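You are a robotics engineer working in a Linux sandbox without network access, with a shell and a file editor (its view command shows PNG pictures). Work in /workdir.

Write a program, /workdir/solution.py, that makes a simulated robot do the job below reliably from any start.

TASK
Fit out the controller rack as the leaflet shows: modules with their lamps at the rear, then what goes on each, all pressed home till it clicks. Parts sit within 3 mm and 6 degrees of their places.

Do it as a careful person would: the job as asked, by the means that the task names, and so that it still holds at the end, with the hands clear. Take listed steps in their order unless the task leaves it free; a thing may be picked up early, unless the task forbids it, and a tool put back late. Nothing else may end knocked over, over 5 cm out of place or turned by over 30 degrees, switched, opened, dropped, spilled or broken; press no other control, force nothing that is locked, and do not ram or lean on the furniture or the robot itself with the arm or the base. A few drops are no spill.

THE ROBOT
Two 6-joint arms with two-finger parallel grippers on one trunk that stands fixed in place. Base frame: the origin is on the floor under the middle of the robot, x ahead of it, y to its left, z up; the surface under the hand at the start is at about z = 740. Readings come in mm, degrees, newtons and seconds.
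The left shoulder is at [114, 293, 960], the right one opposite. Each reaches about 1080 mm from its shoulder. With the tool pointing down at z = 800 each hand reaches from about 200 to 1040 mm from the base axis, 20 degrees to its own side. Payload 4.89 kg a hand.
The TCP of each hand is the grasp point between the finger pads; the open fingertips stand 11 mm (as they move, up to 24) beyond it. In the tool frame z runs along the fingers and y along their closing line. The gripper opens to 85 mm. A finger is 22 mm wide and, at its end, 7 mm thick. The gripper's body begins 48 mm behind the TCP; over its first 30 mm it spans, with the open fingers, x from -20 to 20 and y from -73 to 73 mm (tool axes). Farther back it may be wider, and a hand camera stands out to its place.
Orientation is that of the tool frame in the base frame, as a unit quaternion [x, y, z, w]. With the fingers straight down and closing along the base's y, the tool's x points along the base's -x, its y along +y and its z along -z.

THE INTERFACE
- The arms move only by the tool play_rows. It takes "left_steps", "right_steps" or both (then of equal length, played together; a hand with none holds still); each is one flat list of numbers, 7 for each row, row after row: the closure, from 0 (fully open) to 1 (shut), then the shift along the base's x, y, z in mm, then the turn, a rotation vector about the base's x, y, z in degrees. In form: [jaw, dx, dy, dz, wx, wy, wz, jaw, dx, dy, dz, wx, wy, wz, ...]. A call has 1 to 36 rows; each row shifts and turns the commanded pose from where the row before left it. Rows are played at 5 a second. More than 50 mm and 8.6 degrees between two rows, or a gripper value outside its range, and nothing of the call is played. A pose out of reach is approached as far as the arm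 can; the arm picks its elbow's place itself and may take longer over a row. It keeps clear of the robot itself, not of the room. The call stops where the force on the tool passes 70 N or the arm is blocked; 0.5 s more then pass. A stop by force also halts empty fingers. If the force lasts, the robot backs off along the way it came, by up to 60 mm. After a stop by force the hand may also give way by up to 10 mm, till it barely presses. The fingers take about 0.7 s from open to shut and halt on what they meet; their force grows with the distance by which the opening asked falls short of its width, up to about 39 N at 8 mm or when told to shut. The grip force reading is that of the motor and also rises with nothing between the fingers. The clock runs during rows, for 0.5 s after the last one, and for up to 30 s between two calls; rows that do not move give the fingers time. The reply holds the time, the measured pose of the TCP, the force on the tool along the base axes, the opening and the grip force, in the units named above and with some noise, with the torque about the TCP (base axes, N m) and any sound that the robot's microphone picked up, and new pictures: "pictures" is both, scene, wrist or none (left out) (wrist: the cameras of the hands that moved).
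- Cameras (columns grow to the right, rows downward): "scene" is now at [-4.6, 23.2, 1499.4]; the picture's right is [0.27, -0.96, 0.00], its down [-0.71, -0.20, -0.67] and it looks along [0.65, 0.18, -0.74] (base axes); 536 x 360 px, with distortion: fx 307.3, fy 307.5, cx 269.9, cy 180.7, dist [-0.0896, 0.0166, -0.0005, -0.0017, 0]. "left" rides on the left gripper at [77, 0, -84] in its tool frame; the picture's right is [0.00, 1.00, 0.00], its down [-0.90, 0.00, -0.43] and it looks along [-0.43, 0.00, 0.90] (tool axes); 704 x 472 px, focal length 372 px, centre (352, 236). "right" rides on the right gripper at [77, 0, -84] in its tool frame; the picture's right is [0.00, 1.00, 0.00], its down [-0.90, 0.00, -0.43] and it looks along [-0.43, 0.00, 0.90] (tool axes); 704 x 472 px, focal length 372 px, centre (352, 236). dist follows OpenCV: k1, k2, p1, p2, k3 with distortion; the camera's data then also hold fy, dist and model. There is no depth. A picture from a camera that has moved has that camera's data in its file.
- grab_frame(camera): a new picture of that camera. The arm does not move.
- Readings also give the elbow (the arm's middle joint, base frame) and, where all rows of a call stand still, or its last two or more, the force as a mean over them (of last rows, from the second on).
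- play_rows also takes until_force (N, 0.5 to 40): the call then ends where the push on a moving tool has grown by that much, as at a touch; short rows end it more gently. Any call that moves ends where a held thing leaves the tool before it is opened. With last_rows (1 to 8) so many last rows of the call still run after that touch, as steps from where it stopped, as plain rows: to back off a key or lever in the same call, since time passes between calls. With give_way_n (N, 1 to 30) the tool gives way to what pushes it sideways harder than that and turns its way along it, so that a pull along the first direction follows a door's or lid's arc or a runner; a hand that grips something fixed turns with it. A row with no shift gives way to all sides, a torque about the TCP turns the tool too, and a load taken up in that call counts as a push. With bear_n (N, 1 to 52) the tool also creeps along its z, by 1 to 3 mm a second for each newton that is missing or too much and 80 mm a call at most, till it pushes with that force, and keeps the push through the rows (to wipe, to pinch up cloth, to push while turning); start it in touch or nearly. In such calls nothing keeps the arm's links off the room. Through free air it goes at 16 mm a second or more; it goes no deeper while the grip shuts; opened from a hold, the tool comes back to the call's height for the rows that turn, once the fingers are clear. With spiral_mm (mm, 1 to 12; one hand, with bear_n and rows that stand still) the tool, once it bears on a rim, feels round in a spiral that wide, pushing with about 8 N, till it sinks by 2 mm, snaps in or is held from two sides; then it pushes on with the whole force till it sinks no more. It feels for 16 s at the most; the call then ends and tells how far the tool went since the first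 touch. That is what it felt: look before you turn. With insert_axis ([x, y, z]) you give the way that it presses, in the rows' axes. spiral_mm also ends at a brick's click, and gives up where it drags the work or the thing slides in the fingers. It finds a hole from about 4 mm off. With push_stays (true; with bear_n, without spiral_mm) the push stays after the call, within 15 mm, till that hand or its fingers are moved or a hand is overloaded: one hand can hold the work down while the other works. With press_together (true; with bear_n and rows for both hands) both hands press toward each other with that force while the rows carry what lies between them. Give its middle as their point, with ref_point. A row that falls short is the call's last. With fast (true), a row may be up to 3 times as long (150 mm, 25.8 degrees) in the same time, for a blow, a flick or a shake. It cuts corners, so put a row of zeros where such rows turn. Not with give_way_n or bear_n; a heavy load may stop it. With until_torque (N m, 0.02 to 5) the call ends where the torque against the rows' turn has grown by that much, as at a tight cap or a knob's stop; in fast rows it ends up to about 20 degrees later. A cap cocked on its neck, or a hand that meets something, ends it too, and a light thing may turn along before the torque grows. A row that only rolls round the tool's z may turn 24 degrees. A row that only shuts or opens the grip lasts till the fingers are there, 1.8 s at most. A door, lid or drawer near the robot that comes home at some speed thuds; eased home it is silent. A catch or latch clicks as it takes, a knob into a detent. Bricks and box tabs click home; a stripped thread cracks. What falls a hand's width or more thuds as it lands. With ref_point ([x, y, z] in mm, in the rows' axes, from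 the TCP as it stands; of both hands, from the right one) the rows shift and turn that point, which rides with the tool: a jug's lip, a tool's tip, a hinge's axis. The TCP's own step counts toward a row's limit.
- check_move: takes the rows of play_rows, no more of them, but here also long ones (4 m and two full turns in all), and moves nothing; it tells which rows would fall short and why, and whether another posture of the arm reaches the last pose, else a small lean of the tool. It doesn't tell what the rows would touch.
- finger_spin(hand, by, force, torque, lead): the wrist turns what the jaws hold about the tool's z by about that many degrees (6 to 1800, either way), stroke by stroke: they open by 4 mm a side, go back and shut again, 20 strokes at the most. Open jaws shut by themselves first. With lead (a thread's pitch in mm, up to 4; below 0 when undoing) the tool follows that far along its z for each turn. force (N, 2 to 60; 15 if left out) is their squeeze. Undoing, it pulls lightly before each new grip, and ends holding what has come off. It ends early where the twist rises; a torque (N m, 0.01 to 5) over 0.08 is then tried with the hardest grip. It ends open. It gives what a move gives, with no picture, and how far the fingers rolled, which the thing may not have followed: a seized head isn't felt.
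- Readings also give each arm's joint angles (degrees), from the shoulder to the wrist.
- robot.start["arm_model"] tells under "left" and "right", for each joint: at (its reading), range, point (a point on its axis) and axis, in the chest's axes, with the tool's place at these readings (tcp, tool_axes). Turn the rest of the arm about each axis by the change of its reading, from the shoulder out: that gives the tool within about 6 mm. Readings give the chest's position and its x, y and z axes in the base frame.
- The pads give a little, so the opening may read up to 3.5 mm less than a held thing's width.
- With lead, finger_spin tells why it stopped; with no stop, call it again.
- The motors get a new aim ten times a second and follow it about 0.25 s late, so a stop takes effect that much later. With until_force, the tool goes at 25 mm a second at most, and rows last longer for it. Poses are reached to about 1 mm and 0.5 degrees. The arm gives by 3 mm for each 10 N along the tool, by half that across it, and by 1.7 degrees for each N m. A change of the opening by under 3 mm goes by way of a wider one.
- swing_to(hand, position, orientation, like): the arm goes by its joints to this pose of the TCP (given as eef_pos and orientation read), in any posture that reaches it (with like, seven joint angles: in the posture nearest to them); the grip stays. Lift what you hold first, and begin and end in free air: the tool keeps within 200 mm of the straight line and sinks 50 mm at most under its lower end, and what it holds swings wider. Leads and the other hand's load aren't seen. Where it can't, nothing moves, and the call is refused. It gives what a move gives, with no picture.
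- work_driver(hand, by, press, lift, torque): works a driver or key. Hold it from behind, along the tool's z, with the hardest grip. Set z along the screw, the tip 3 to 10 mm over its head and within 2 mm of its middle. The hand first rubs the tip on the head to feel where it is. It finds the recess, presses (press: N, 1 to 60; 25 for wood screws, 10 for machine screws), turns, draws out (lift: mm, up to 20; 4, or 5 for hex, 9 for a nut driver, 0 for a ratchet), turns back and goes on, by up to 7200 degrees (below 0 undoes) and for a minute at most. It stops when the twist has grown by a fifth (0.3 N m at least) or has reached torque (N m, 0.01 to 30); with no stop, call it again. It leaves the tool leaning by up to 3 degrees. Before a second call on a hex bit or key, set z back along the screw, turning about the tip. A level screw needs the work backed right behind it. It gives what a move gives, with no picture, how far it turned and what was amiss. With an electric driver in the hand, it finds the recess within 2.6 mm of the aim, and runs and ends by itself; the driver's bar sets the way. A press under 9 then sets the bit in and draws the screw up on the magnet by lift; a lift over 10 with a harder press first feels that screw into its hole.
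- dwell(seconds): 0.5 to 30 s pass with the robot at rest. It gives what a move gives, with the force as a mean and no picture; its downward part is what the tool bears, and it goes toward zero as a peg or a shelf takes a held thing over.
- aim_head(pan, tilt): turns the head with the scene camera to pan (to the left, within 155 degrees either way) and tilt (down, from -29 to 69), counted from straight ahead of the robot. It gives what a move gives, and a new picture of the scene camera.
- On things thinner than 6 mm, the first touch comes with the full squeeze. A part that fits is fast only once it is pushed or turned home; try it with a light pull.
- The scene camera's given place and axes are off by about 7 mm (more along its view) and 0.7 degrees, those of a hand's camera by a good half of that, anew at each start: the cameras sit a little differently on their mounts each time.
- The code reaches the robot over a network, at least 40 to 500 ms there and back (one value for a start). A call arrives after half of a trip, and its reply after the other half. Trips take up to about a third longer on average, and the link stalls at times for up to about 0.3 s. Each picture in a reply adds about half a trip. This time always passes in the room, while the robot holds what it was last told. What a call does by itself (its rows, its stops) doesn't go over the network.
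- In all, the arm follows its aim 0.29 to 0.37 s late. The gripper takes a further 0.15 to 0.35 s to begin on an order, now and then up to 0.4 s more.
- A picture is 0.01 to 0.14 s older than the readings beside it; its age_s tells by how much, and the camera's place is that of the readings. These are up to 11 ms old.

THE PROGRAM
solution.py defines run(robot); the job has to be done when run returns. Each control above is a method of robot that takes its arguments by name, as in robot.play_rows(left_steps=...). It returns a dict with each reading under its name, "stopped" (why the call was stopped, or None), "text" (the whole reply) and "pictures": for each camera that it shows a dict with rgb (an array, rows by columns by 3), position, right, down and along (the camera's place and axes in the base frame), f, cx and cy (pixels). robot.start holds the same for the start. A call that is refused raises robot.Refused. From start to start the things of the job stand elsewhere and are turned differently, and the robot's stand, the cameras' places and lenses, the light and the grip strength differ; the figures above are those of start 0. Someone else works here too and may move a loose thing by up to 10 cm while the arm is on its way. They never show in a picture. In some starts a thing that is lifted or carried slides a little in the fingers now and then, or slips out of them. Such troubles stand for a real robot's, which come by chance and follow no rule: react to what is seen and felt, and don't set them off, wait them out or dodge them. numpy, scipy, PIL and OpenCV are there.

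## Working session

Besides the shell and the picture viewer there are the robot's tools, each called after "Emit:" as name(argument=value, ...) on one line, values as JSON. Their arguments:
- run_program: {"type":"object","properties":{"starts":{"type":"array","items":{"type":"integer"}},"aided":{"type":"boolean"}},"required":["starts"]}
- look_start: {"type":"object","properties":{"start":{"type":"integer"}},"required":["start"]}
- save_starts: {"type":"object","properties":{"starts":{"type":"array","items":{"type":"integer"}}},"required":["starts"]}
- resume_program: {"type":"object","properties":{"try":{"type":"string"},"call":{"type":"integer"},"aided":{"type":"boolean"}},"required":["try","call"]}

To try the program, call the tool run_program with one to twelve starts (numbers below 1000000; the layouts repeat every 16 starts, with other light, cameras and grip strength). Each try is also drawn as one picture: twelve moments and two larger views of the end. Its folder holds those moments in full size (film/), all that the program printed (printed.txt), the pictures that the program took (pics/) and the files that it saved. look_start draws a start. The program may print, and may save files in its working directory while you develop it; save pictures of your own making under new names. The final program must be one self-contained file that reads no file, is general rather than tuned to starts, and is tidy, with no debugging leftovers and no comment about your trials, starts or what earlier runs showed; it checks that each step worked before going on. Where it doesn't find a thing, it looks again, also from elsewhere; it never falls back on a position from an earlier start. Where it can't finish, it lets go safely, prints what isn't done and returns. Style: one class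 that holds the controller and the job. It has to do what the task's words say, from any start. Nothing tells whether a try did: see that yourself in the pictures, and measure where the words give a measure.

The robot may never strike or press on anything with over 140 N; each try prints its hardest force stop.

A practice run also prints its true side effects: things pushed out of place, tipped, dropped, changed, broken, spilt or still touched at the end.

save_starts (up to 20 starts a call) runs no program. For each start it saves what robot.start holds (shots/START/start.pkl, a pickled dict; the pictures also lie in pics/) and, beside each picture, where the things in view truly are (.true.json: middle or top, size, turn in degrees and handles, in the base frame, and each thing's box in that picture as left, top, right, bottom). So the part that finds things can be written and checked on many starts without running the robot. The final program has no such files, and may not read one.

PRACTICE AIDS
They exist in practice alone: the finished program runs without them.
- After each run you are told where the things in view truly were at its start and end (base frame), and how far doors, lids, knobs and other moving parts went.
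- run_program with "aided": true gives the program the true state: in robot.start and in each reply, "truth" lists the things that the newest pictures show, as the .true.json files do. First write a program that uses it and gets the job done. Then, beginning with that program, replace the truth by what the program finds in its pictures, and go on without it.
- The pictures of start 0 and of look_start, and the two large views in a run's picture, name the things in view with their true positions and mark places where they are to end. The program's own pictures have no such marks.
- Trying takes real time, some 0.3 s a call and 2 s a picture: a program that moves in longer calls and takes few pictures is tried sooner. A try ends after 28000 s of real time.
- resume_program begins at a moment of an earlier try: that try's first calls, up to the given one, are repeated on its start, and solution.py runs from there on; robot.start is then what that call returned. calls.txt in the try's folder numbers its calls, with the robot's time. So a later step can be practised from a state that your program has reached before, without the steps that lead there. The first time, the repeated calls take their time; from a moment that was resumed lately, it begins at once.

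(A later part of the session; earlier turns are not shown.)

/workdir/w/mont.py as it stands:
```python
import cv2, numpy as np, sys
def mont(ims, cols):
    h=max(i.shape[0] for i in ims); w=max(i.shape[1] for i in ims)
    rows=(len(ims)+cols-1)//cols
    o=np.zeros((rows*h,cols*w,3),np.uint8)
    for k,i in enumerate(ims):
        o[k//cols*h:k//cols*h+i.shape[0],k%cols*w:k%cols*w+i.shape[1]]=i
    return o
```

```bash
cd /workdir/w; ls ../runs/003_start0; head -14 ../runs/003_start0/printed.txt; python3 -c "
from mont import *
import pickle
from scipy.spatial.transform import Rotation as Rot
L=pickle.load(open('../runs/003_start0/log.pkl','rb'))
ims=[cv2.rotate(l['pic']['rgb'][...,::-1],cv2.ROTATE_180) for l in L]
cv2.imwrite('a.png',mont(ims[:6],3))
cv2.imwrite('b.png',mont(ims[12:18],3))
cv2.imwrite('c.png',mont(ims[18:24],3))
cv2.imwrite('d.png',mont(ims[24:],3))
for l in L:
    p=l['pic']; R=Rot.from_quat(l['q']).as_matrix()
    print(np.round(R.T@(p['position']-l['p']),2),np.round(R.T@p['along'],4),np.round(R.T@p['right'],4),p['age_s'])
"
```

```text
calls.txt
film
film.png
log.pkl
pics
printed.txt
solution.py
right at [ 449.2 -450.2 1000.6] err [-0.8 -0.2  0.6] [0.11 0.   0.  ] F [0.3, 0.3, 0.1] w 85.1 t 3.0
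left at [549.  198.5 999.9] err [-1.  -1.5 -0.1] [0.11 0.   0.  ] F [0.9, 0.4, 0.7] w 85.2 t 5.2
left at [ 575.9 -135.   878.5] err [-1.3  0.  -1. ] [0. 0. 0.] F [-0.1, -0.4, -0.3] w 85.2 t 8.1
left at [ 627.  -134.5  875.8] err [-0.3  0.5 -0.5] [ 0.05 -0.04  0.22] F [-0.5, 0.4, 0.9] w 85.2 t 10.0
left at [ 579.7 -119.9  888.6] err [ 0.3 -0.5  0. ] [ 0.11 -0.04 -0.03] F [-0.4, -0.6, -0.7] w 85.2 t 12.8
left at [ 595.4 -100.8  915.7] err [ 0.4 -0.8  0.1] [0.16 0.   0.16] F [0.3, -0.6, 0.0] w 85.2 t 15.3
left at [ 595.5 -167.7  935.7] err [ 0.5 -0.9 -0.6] [-0.09  0.13 -0.22] F [0.1, 0.6, -0.1] w 85.2 t 17.3
left at [ 613.8 -117.5  898. ] err [ 0.2 -1.1  0.4] [-0.11 -0.04  0.03] F [0.8, 0.4, 0.2] w 85.2 t 20.0
left at [543.6 -84.7 902.6] err [ 0.1 -1.2  1.1] [-0.03 -0.04  0.05] F [0.3, -0.1, -0.6] w 85.2 t 23.5
left at [ 576.8 -154.7  896.8] err [ 0.4 -1.1 -0.8] [-0.11 -0.04 -0.08] F [0.6, 0.1, -0.1] w 85.2 t 27.2
left at [ 594.7 -171.3  916.1] err [-0.3 -1.3  0.5] [ 0.08 -0.08 -0.16] F [-0.5, 0.4, -1.1] w 85.2 t 29.9
left at [ 514.7 -135.9  873.8] err [-0.4 -0.9 -0.2] [-0.16  0.04  0.2 ] F [-0.1, -0.1, -0.3] w 85.2 t 33.6
left at [615.1 -71.5 848.8] err [-0.3 -1.5 -0.1] [ 0.09  0.17 -0.13] F [-1.0, 0.0, 0.3] w 85.2 t 36.2
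left at [ 614.5 -202.5  848.1] err [-0.9 -2.5 -0.8] [ 0.09  0.17 -0.13] F [-0.2, -0.1, -0.3] w 85.2 t 38.1
[ 77.1  -0.7 -85. ] [-4.307e-01  9.000e-04  9.025e-01] [-4.0e-04  1.0e+00 -1.3e-03] 0.017
[ 77.25  -0.57 -85.16] [-0.4299  0.0024  0.9029] [ 7.0e-04  1.0e+00 -2.3e-03] 0.043
[ 76.72  -0.59 -85.34] [-4.289e-01  2.000e-04  9.034e-01] [-5.e-04  1.e+00 -4.e-04] 0.022
[ 76.44  -0.48 -84.88] [-0.431   0.0012  0.9023] [ 5.0e-04  1.0e+00 -1.1e-03] 0.021
[ 76.33  -0.38 -85.07] [-4.301e-01 -6.000e-04  9.027e-01] [4.e-04 1.e+00 9.e-04] 0.024
[ 76.09   0.12 -85.16] [-4.282e-01 -5.000e-04  9.037e-01] [4.e-04 1.e+00 6.e-04] 0.04
[ 76.76  -0.69 -85.15] [-0.4289  0.0018  0.9034] [ 0.0016  1.     -0.0012] 0.04
[ 77.56  -0.12 -85.04] [-4.320e-01  8.000e-04  9.019e-01] [ 1.e-04  1.e+00 -8.e-04] 0.034
[ 7.718e+01  6.000e-02 -8.511e+01] [-4.301e-01 -2.000e-04  9.028e-01] [0.0016 1.     0.001 ] 0.033
[ 77.06  -0.56 -84.94] [-0.4315  0.0013  0.9021] [ 5.0e-04  1.0e+00 -1.2e-03] 0.023
[ 77.48  -0.43 -84.78] [-4.300e-01  9.000e-04  9.028e-01] [ 1.1e-03  1.0e+00 -5.0e-04] 0.049
[ 77.32  -0.53 -84.63] [-0.4308  0.0015  0.9024] [ 4.0e-04  1.0e+00 -1.4e-03] 0.042
[ 77.25  -0.34 -85.04] [-4.301e-01  5.000e-04  9.028e-01] [ 5.e-04  1.e+00 -4.e-04] 0.028
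[ 76.27  -0.4  -84.94] [-4.299e-01  3.000e-04  9.029e-01] [-8.0000e-04  1.0001e+00 -7.0000e-04] 0.049
[ 77.59   0.42 -85.25] [-4.315e-01 -3.000e-04  9.020e-01] [-2.e-04  1.e+00  2.e-04] 0.026
[ 77.35  -0.88 -85.02] [-0.4296  0.0018  0.903 ] [ 0.0016  1.     -0.0012] 0.017
[ 76.34  -0.2  -84.9 ] [-4.294e-01  3.000e-04  9.031e-01] [ 4.0000e-04  1.0001e+00 -2.0000e-04] 0.018
[ 77.45   0.43 -85.22] [-0.4321  0.      0.9019] [5.e-04 1.e+00 1.e-04] 0.026
[ 77.21  -0.38 -84.85] [-4.308e-01 -8.000e-04  9.024e-01] [-1.e-03  1.e+00  3.e-04] 0.027
[ 76.45  -0.46 -85.04] [-4.294e-01  9.000e-04  9.031e-01] [ 1.2e-03  1.0e+00 -5.0e-04] 0.018
[ 77.46   0.22 -85.17] [-4.310e-01 -6.000e-04  9.023e-01] [1.e-04 1.e+00 8.e-04] 0.039
[ 77.42  -0.4  -84.9 ] [-0.4306  0.0019  0.9026] [ 0.0013  1.     -0.0015] 0.02
[ 76.51  -0.49 -84.87] [-4.298e-01  3.000e-04  9.030e-01] [-0.0012  1.     -0.001 ] 0.044
[ 77.13   0.16 -85.26] [-0.4307  0.0011  0.9025] [ 8.e-04  1.e+00 -8.e-04] 0.022
[ 77.16  -0.52 -85.06] [-0.4313  0.0014  0.9022] [ 0.001  1.    -0.001] 0.036
[ 76.31  -0.48 -85.16] [-4.290e-01 -6.000e-04  9.034e-01] [-1.1e-03  1.0e+00  1.0e-04] 0.037
[ 77.21   0.32 -85.22] [-4.300e-01 -2.000e-04  9.028e-01] [1.3e-03 1.0e+00 8.0e-04] 0.035
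[ 7.754e+01  2.000e-02 -8.497e+01] [-4.311e-01 -2.000e-04  9.023e-01] [-6.e-04  1.e+00 -0.e+00] 0.027
[ 76.24  -0.4  -84.94] [-0.4285 -0.0011  0.9036] [-1.7e-03  1.0e+00  6.0e-04] 0.018
[ 7.722e+01  7.000e-02 -8.556e+01] [-4.316e-01 -1.000e-04  9.021e-01] [-2.e-04  1.e+00  0.e+00] 0.026
```

View /workdir/w/a.png

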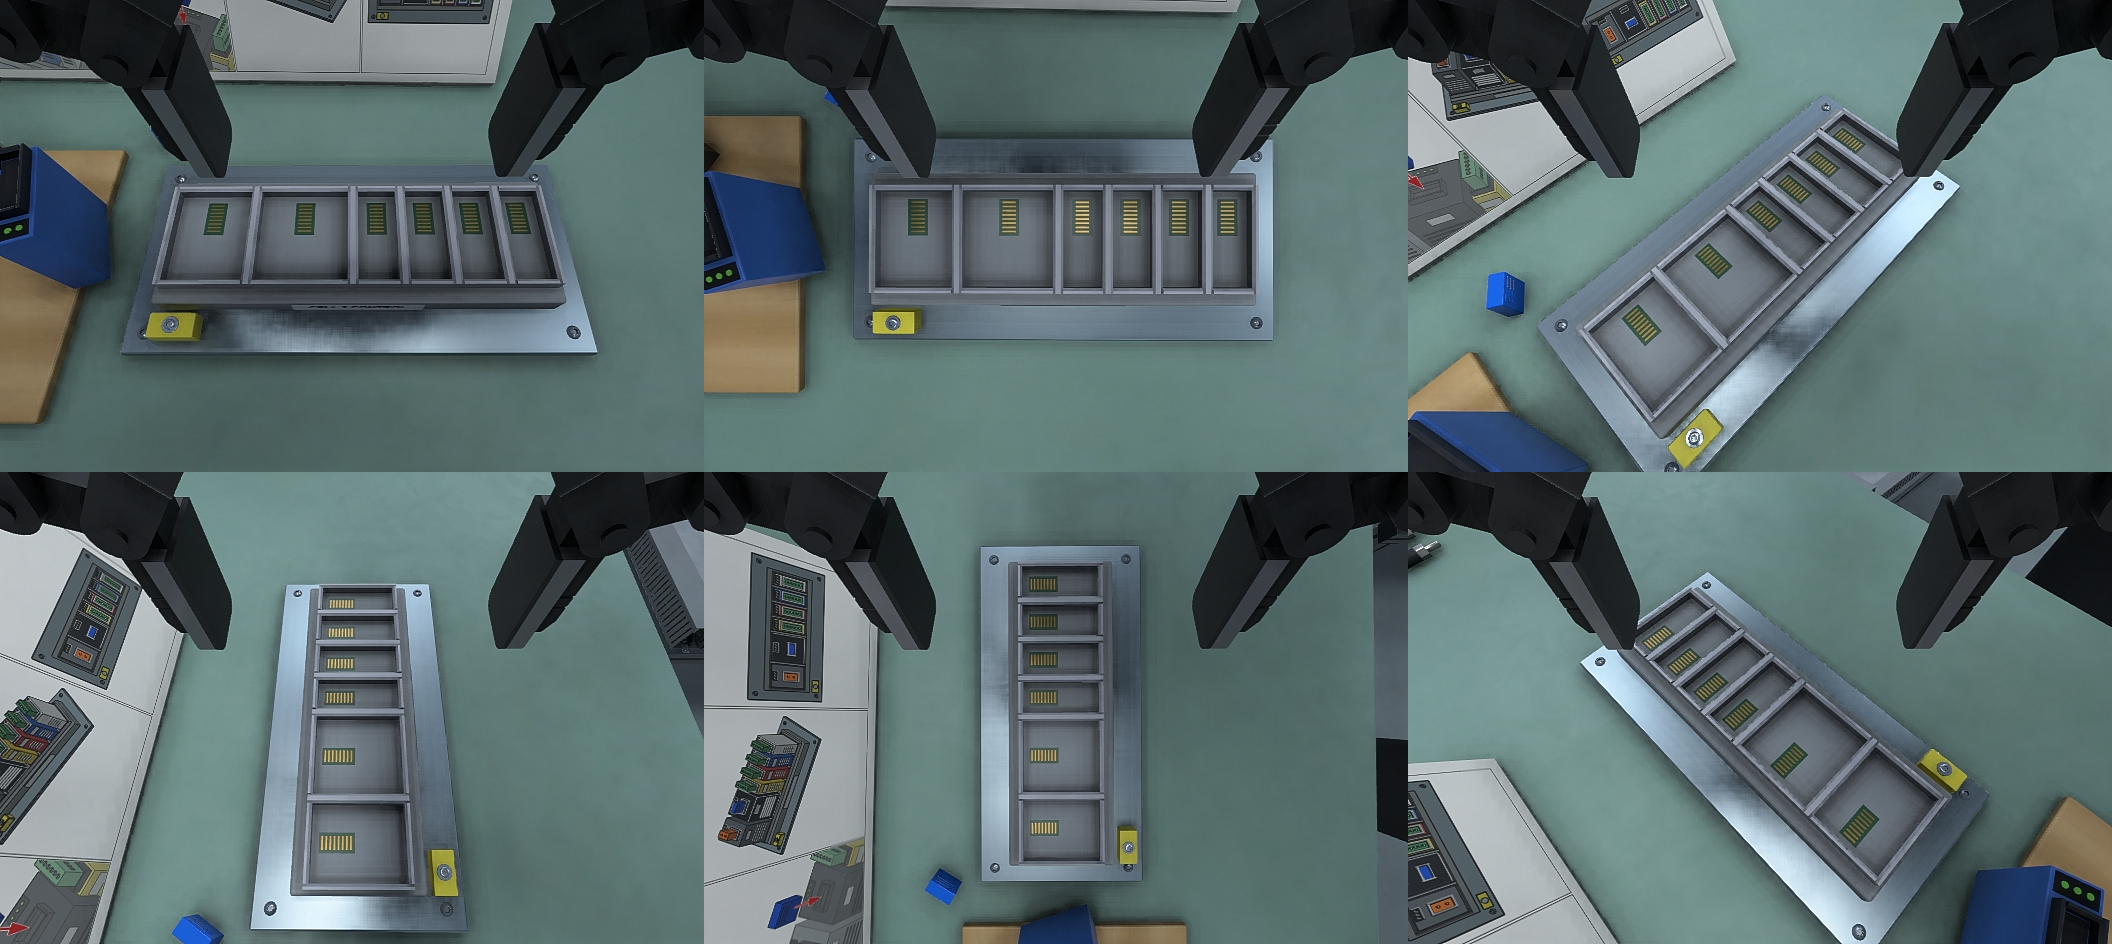

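View /workdir/w/b.png

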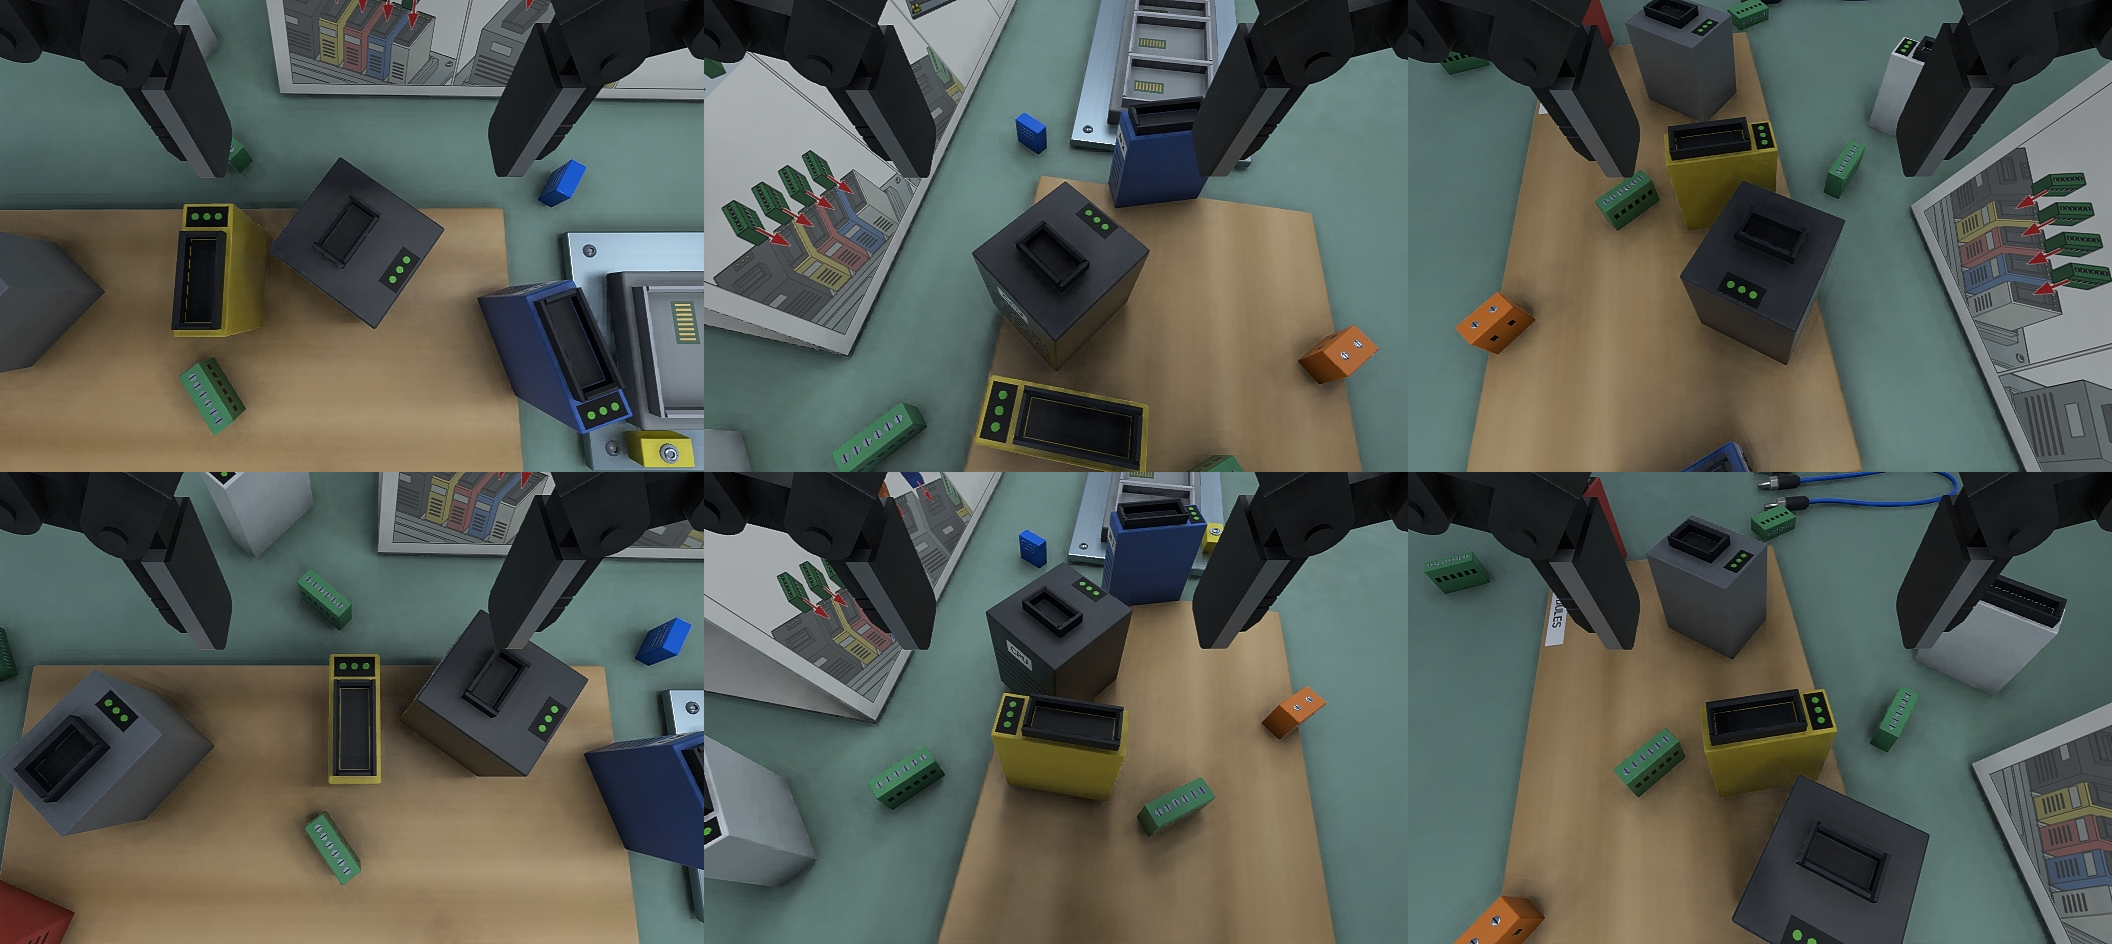

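View /workdir/w/d.png

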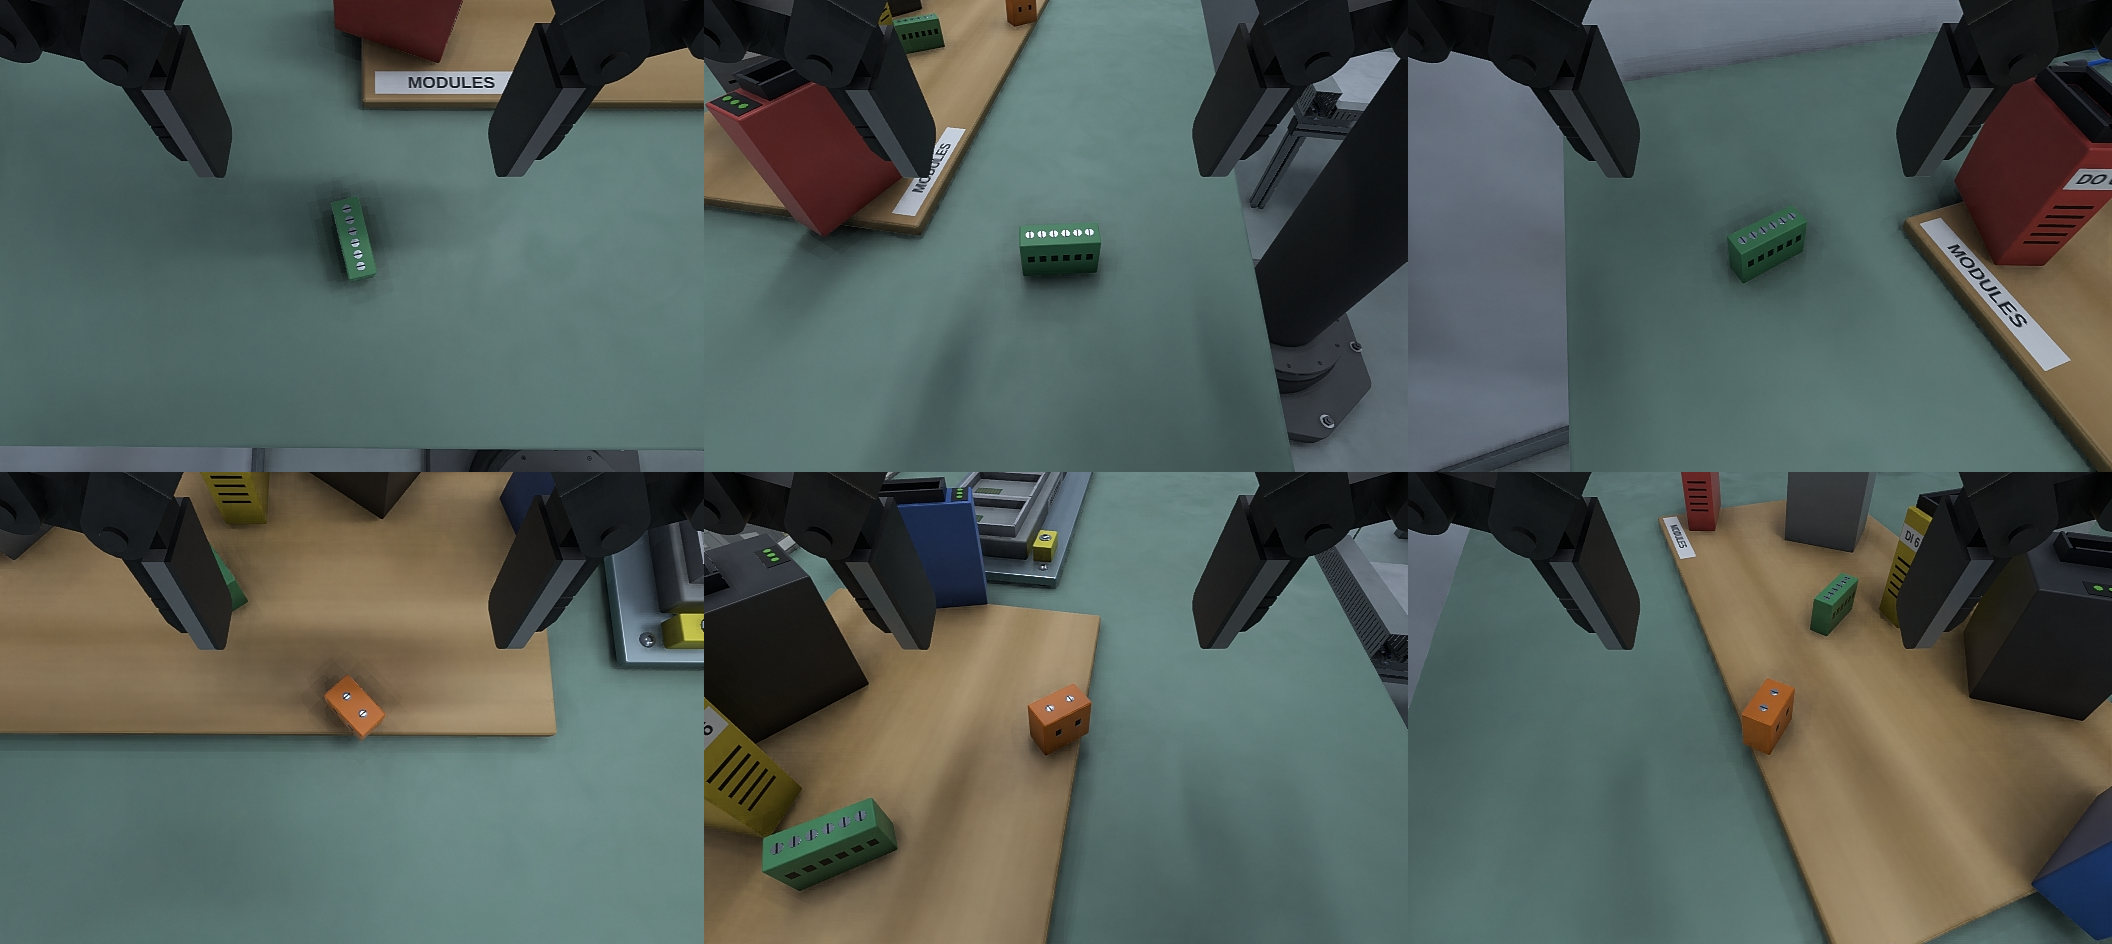

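```bash
cd /workdir/w; cat > geo.py <<'E'
import numpy as np, cv2, pickle
from scipy.spatial.transform import Rotation as Rot
from scipy.optimize import least_squares
from mont import mont
RN=np.array([[0,-0.9025,-0.4307],[1,0,0],[0,-0.4307,0.9025]]); RN=Rot.from_matrix(RN).as_matrix()
def cam(l,x=np.zeros(7),src='pic'):
    p=l['pic']
    if src=='pic':
        R=np.stack([p['right'],p['down'],p['along']],1); R=Rot.from_matrix(R).as_matrix(); t=np.array(p['position'])
    else:
        Rt=Rot.from_quat(l['q']).as_matrix(); R=Rt@RN; t=np.array(l['p'])+Rt@[77,0,-85]
    return R@Rot.from_rotvec(x[3:6],degrees=True).as_matrix(), t+R@x[:3], p['f']+x[6]
def proj(c,P):
    R,t,f=c; q=(np.asarray(P)-t)@R
    return q[...,:2]/q[...,2:]*f+[351.5,235.5]
def rect(l,c,o,u,v,s):
    # o corner, u right vector, v down vector, s px per mm
    W,H=int(np.linalg.norm(u)*s),int(np.linalg.norm(v)*s)
    a,b=np.meshgrid((np.arange(W)+.5)/W,(np.arange(H)+.5)/H)
    uv=proj(c,np.array(o)+a[...,None]*u+b[...,None]*v).astype(np.float32)
    return cv2.remap(l['pic']['rgb'],uv[...,0],uv[...,1],cv2.INTER_CUBIC)
E
python3 -c "
from geo import *
L=pickle.load(open('../runs/003_start0/log.pkl','rb'))
ims=[rect(l,cam(l),[670,15,760],np.array([0,-300,0]),np.array([-150,0,0]),2)[...,::-1] for l in L[:12]]
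cv2.imwrite('a.png',mont(ims,3))
"
```

```text
(no output)
```

View /workdir/w/a.png

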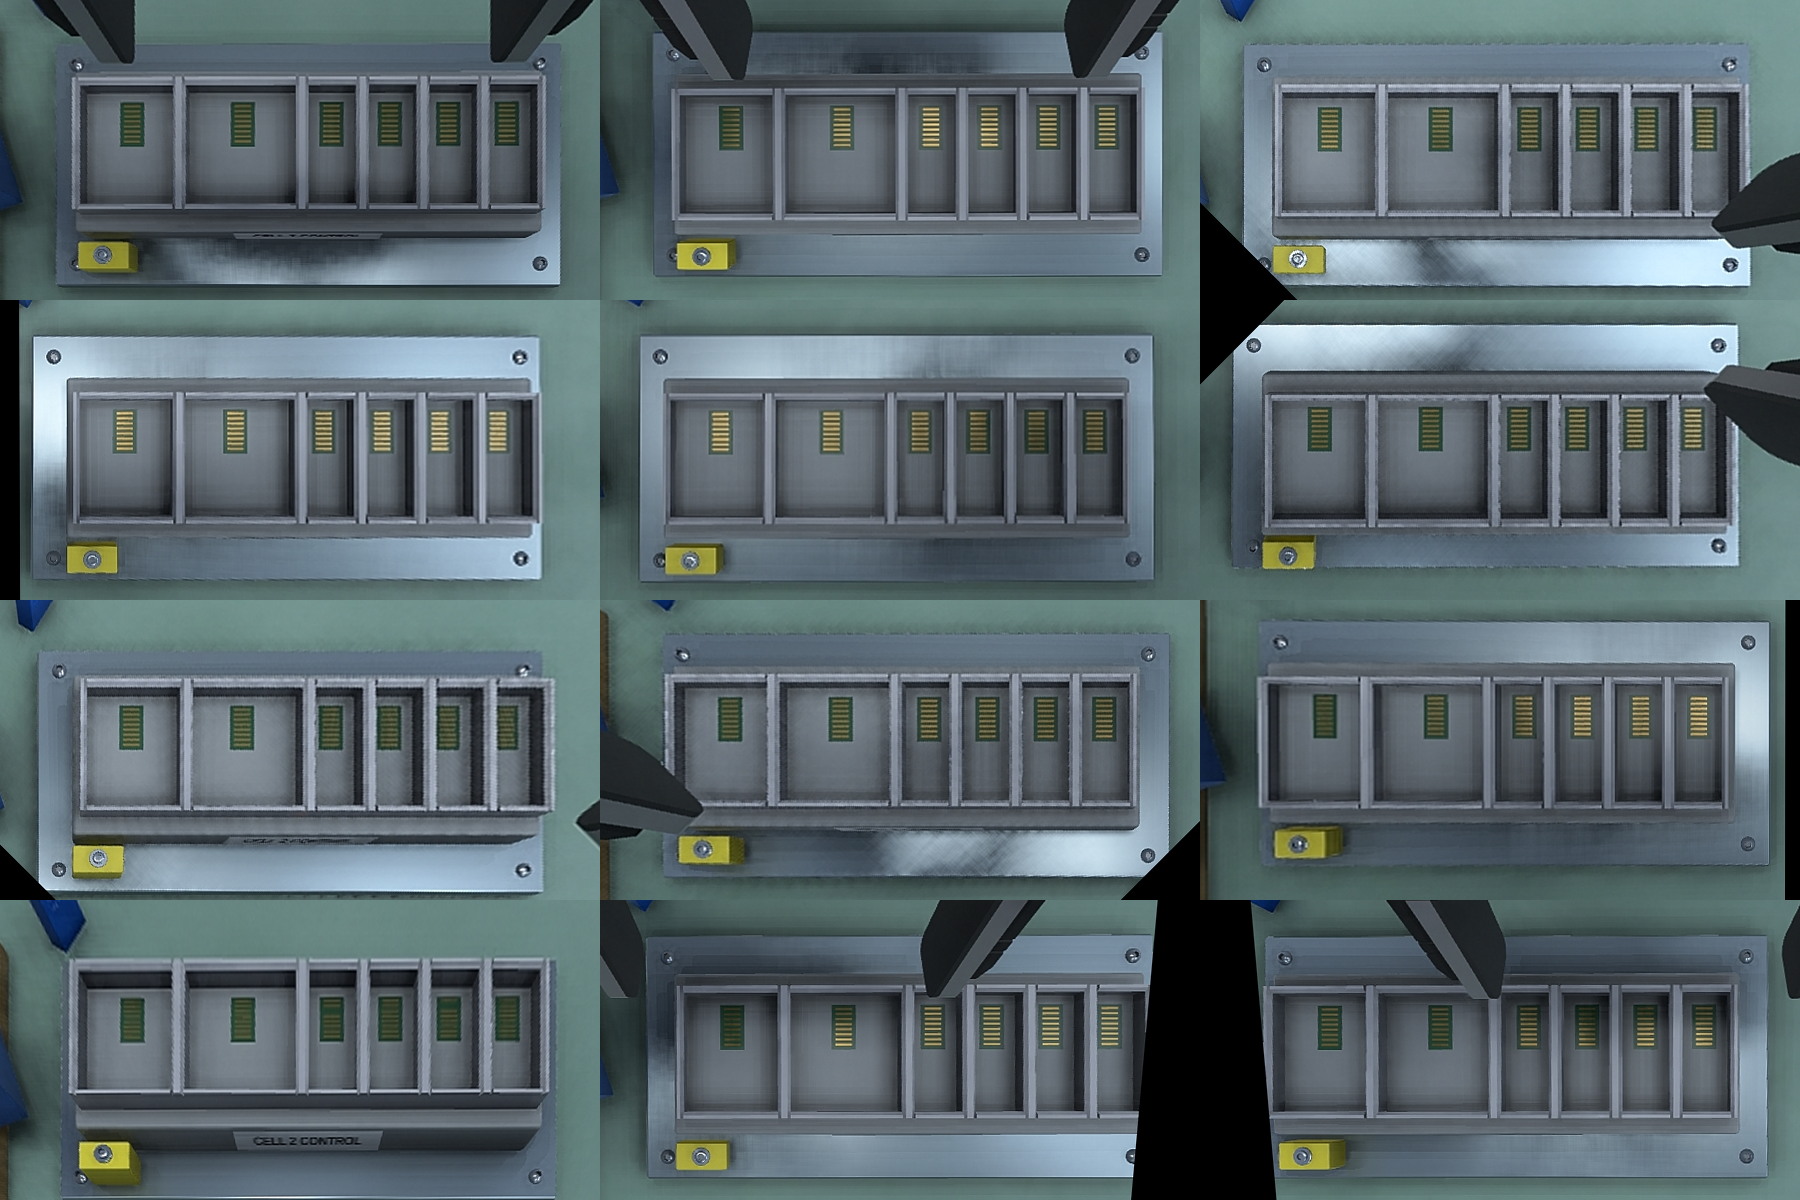

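```bash
cd /workdir/w; cat > ba.py <<'E'
from geo import *
L=pickle.load(open('../runs/003_start0/log.pkl','rb'))[:12]
obs=[]
for i,l in enumerate(L):
    c=cam(l); s=4
    im=rect(l,c,[670,15,760],np.array([0,-300,0]),np.array([-150,0,0]),s).astype(np.float32)
    im=cv2.GaussianBlur(im,(0,0),1.5)
    m=(im[...,1]-im[...,2])/(im[...,1]+im[...,2]+10)
    m=(m>0.06).astype(np.uint8); m[:170]=0; m[330:]=0; m[:,:200]=0; m[:,1080:]=0
    m=cv2.morphologyEx(m,cv2.MORPH_CLOSE,np.ones((7,7),np.uint8))
    n,lab,st,ce=cv2.connectedComponentsWithStats(m)
    k=[j for j in range(1,n) if st[j,4]>2000]; k.sort(key=lambda j:ce[j,0])
    print(i,[(int(st[j,2]),int(st[j,3])) for j in k])
    if len(k)==6:
        for a,j in enumerate(k):
            if st[j,2]>=45:
                obs.append((i,a,proj(c,[670-(ce[j,1]+.5)/s,15-(ce[j,0]+.5)/s,760])))
for src in ['pic','tool']:
  for ff in [0,1]:
    def res(x):
        y=x[:7].copy(); y[6]*=ff
        P=x[7:].reshape(6,3)
        return np.concatenate([proj(cam(L[i],y,src),P[a])-uv for i,a,uv in obs])
    x0=np.r_[np.zeros(7),np.array([[608,-50-a*35,760] for a in range(6)]).ravel()]
    r=least_squares(res,x0,loss='soft_l1',f_scale=.5)
    print(src,ff,np.round(r.x[:7],2),'rms',np.sqrt(np.mean(r.fun**2)));print(np.round(r.x[7:].reshape(6,3),2))
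    print(np.round([r.fun.reshape(-1,2)[[o[0]==i for o in obs]].mean(0) for i in range(12)],2).T)
E
python3 ba.py
```

```text
0 [(45, 86), (45, 87), (44, 86), (45, 87), (45, 85), (45, 86)]
1 [(44, 85), (41, 84), (38, 83), (40, 84), (41, 84), (40, 84)]
2 [(43, 85), (44, 85), (44, 85), (43, 85), (44, 85), (42, 85)]
3 [(40, 84), (42, 85), (40, 84), (39, 84), (38, 83), (38, 83)]
4 [(41, 84), (40, 85), (41, 85), (43, 85), (44, 85), (43, 85)]
5 [(44, 86), (44, 86), (43, 85), (43, 85), (41, 84), (40, 84)]
6 [(45, 86), (44, 85), (45, 86), (45, 85), (41, 85), (38, 85)]
7 [(45, 85), (45, 86), (44, 86), (44, 85), (43, 85), (44, 85)]
8 [(44, 85), (44, 86), (41, 85), (39, 84), (39, 84), (39, 84)]
9 [(45, 86), (45, 87), (45, 87), (45, 87), (45, 86), (45, 86)]
10 [(45, 85), (43, 84), (41, 84), (40, 83), (39, 82), (38, 82)]
11 [(44, 85), (45, 85), (43, 85), (44, 84), (44, 85), (43, 84)]
pic 0 [  1.88   1.64  -1.3   -0.09   0.43   0.07 -55.99] rms 0.1063196524658797
[[ 607.81  -48.18  764.48]
 [ 607.72 -103.11  764.65]
 [ 608.3  -146.98  764.13]
 [ 608.16 -175.77  764.29]
 [ 608.09 -204.58  764.33]
 [ 608.08 -233.29  764.45]]
[[ 0.1    nan   nan   nan   nan   nan -0.08 -0.2    nan  0.05 -0.1  -0.09]
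 [-0.02   nan   nan   nan   nan   nan  0.06 -0.08   nan  0.01  0.09 -0.02]]
pic 1 [ 2.09  1.71 -0.2  -0.06  0.38  0.08 -2.05] rms 0.10447140666902374
[[ 607.8   -48.12  764.47]
 [ 607.73 -103.07  764.59]
 [ 608.29 -146.99  764.08]
 [ 608.12 -175.8   764.27]
 [ 608.08 -204.66  764.27]
 [ 608.06 -233.41  764.37]]
[[ 0.07   nan   nan   nan   nan   nan -0.09 -0.2    nan  0.07 -0.06 -0.07]
 [-0.03   nan   nan   nan   nan   nan  0.06 -0.07   nan  0.01  0.11 -0.02]]
tool 0 [8.0000e-02 1.9500e+00 1.9000e-01 1.0000e-01 7.0000e-01 2.9000e-01
 1.0306e+02] rms 0.07580824487379602
[[ 608.21  -48.83  763.68]
 [ 608.32 -103.47  763.22]
 [ 608.2  -147.32  763.31]
 [ 607.95 -175.89  763.45]
 [ 607.98 -204.59  763.18]
 [ 607.92 -233.16  763.2 ]]
[[-0.09   nan   nan   nan   nan   nan -0.02  0.05   nan  0.04  0.09  0.06]
 [ 0.07   nan   nan   nan   nan   nan -0.04 -0.04   nan -0.01 -0.04 -0.04]]
tool 1 [-0.2   1.87 -1.19  0.07  0.76  0.27  2.6 ] rms 0.07181844550637977
[[ 608.22  -48.92  763.69]
 [ 608.31 -103.52  763.29]
 [ 608.21 -147.31  763.37]
 [ 608.   -175.85  763.48]
 [ 607.99 -204.5   763.26]
 [ 607.94 -233.01  763.28]]
[[-0.06   nan   nan   nan   nan   nan -0.01  0.04   nan  0.03  0.04  0.04]
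 [ 0.07   nan   nan   nan   nan   nan -0.04 -0.05   nan -0.01 -0.06 -0.04]]/workdir/w/ba.py:27: RuntimeWarning: Mean of empty slice.
  print(np.round([r.fun.reshape(-1,2)[[o[0]==i for o in obs]].mean(0) for i in range(12)],2).T)
numpy/_core/_methods.py:136: RuntimeWarning: invalid value encountered in divide
  ret = um.true_divide(
```

```bash
cd /workdir/w; sed -i 's/if st\[j,2\]>=45:/if not (i==6 and a>3):/; s/(m>0.06)/(m>0.03)/' ba.py; python3 ba.py
```

```text
0 [(47, 88), (47, 89), (46, 88), (47, 88), (47, 87), (47, 88)]
1 [(46, 87), (44, 86), (42, 86), (42, 87), (45, 87), (44, 86)]
2 [(46, 87), (47, 87), (46, 87), (46, 87), (47, 86), (46, 87)]
3 [(44, 85), (45, 87), (43, 86), (43, 86), (42, 85), (41, 85)]
4 [(45, 88), (44, 87), (45, 87), (47, 88), (46, 88), (46, 87)]
5 [(47, 88), (47, 88), (46, 87), (45, 87), (44, 86), (43, 86)]
6 [(47, 87), (47, 87), (47, 88), (47, 87), (44, 88), (40, 87)]
7 [(47, 87), (47, 88), (46, 88), (46, 88), (47, 88), (47, 87)]
8 [(46, 87), (47, 88), (45, 87), (43, 87), (42, 86), (42, 86)]
9 [(47, 89), (48, 90), (47, 89), (47, 90), (48, 89), (48, 90)]
10 [(47, 88), (47, 87), (45, 87), (44, 85), (42, 84), (41, 85)]
11 [(46, 87), (47, 88), (45, 86), (47, 87), (47, 87), (46, 86)]
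pic 0 [ 1.730e+00  1.500e+00 -1.360e+00 -9.000e-02  4.200e-01  4.000e-02
 -6.141e+01] rms 0.15667202097288674
[[ 607.65  -48.3   764.45]
 [ 607.81 -103.14  764.31]
 [ 607.86 -146.95  764.35]
 [ 607.95 -175.8   764.33]
 [ 608.   -204.62  764.33]
 [ 608.02 -233.41  764.36]]
[[ 0.27 -0.14  0.2  -0.03  0.03 -0.12 -0.14 -0.07  0.08  0.2  -0.11 -0.12]
 [ 0.06 -0.07 -0.18  0.08  0.08 -0.05  0.16 -0.03 -0.05 -0.    0.08 -0.  ]]
pic 1 [ 1.73  1.4  -2.23 -0.11  0.42  0.04  1.7 ] rms 0.15345243371871245
[[ 607.64  -48.36  764.45]
 [ 607.8  -103.16  764.32]
 [ 607.85 -146.94  764.37]
 [ 607.94 -175.76  764.35]
 [ 607.99 -204.57  764.34]
 [ 608.01 -233.35  764.36]]
[[ 0.27 -0.15  0.17 -0.04  0.03 -0.1  -0.15 -0.06  0.07  0.18 -0.1  -0.09]
 [ 0.06 -0.07 -0.17  0.09  0.05 -0.04  0.15 -0.02 -0.05 -0.01  0.08  0.01]]
tool 0 [ 1.78  0.37 -0.93 -0.33  0.39  0.12 23.57] rms 0.25028095499639036
[[ 607.99  -48.18  764.12]
 [ 608.07 -102.97  764.04]
 [ 608.03 -146.77  764.13]
 [ 608.07 -175.6   764.17]
 [ 608.07 -204.42  764.14]
 [ 608.03 -233.19  764.25]]
[[-0.12  0.24 -0.07  0.11 -0.31 -0.05  0.12  0.08 -0.13  0.25 -0.06 -0.05]
 [ 0.28 -0.06 -0.31  0.4   0.23 -0.16 -0.46  0.11 -0.38  0.23 -0.05 -0.05]]
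tool 1 [ 1.78  0.29 -1.67 -0.35  0.39  0.12  1.44] rms 0.24842903699211819
[[ 607.98  -48.22  764.13]
 [ 608.06 -102.99  764.05]
 [ 608.02 -146.76  764.15]
 [ 608.06 -175.58  764.18]
 [ 608.06 -204.38  764.15]
 [ 608.02 -233.13  764.26]]
[[-0.13  0.23 -0.09  0.11 -0.3  -0.03  0.11  0.09 -0.14  0.24 -0.06 -0.02]
 [ 0.28 -0.07 -0.3   0.4   0.21 -0.15 -0.47  0.11 -0.39  0.23 -0.05 -0.04]]
```

```bash
cd /workdir/w; cat > m1.py <<'E'
from geo import *
L=pickle.load(open('../runs/003_start0/log.pkl','rb'))
X=np.array([1.73,1.45,-1.8,-0.1,0.42,0.04,0.8])
def grid(im,o,s,step,ax=0):
    im=im[...,::-1].copy()
    for k in range(0,int(im.shape[1]/s)+1,step):
        cv2.line(im,(int(k*s),0),(int(k*s),8),(0,0,255),1); cv2.putText(im,str(o[0]+k),(int(k*s)-8,20),0,.35,(0,0,255))
    for k in range(0,int(im.shape[0]/s)+1,step):
        cv2.line(im,(0,int(k*s)),(8,int(k*s)),(0,0,255),1); cv2.putText(im,str(o[1]-k),(10,int(k*s)+4),0,.35,(0,0,255))
    return im
if __name__=='__main__':
    ims=[]
    for i,z in [(1,772),(10,772),(9,772)]:
        ims.append(grid(rect(L[i],cam(L[i],X),[595+70,-135.35+140,z],np.array([0,-280,0]),np.array([-140,0,0]),5),(-140,70),5,10))
    cv2.imwrite('a.png',mont(ims,1))
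E
python3 m1.py
```

```text
(no output)
```

View /workdir/w/a.png

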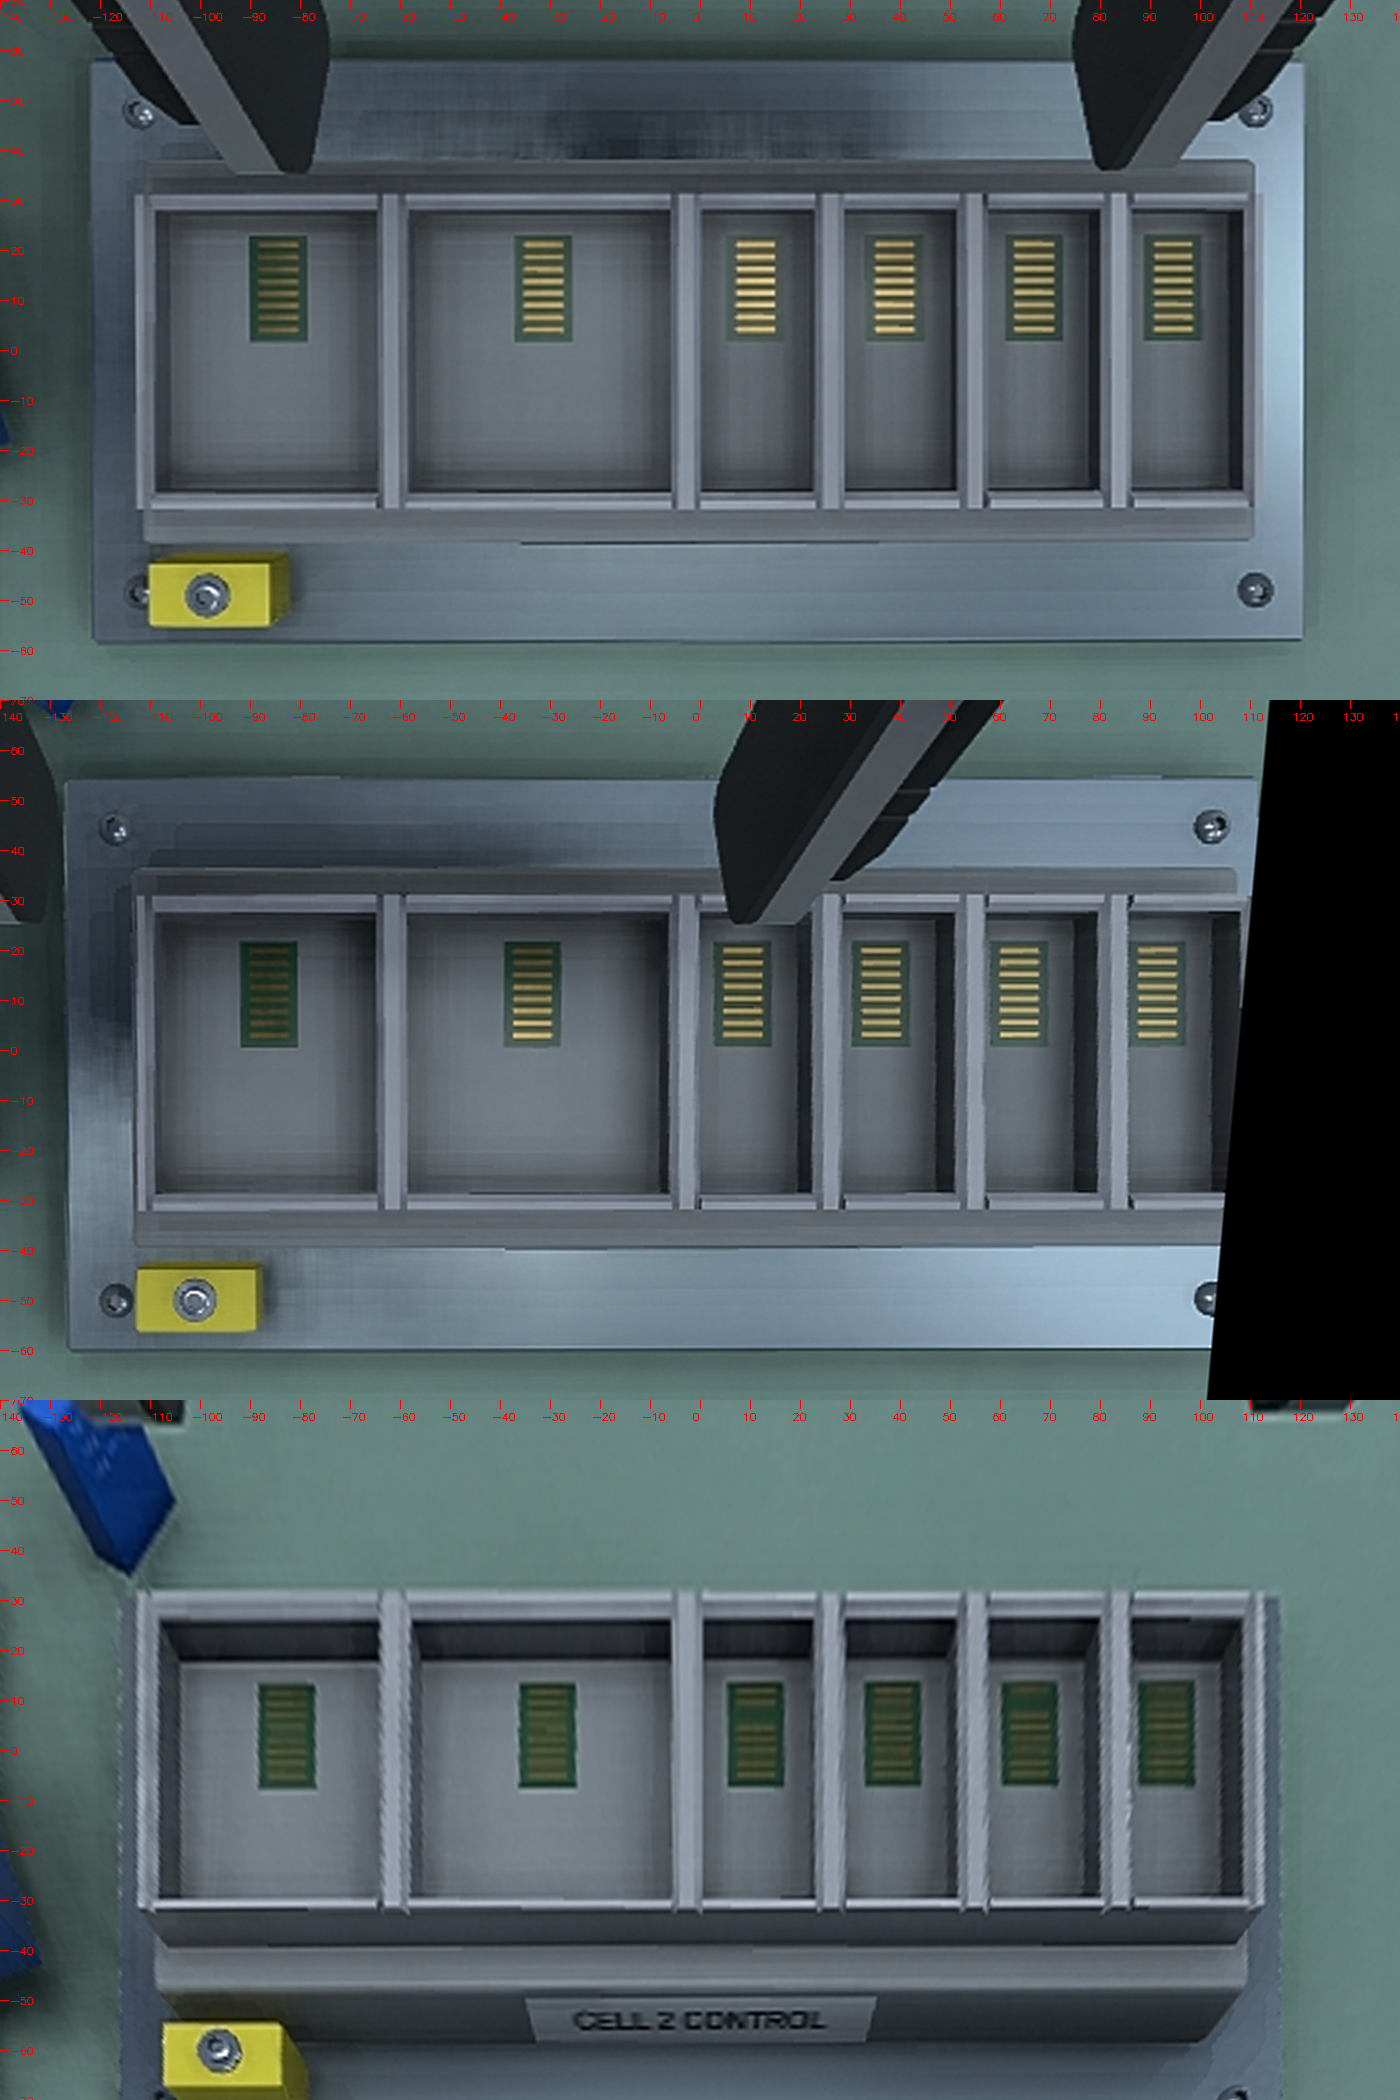

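```bash
cd /workdir/w; cat > m2.py <<'E'
from m1 import *
def Rz(a): return Rot.from_euler('z',a,degrees=True).as_matrix()
def face(i,c,yaw,z,half=35,s=7):
    R=Rz(yaw)
    return grid(rect(L[i],cam(L[i],X),np.array(c)+R@[-half,half,z],R@[2*half,0,0],R@[0,-2*half,0],s),(-half,half),s,5)
if __name__=='__main__':
  ims=[]
  for idx,c,yaw in [((12,13,14),[645,124,782],144),((15,16,17),[633,188,782],-90),((18,19,20),[619,304,782],-132)]:
    ims+=[face(idx[0],c,yaw,34),face(idx[0],c,yaw,40),face(idx[1],c,yaw,40),face(idx[2],c,yaw,40)]
  cv2.imwrite('a.png',mont(ims,4))
E
python3 m2.py
```

```text
(no output)
```

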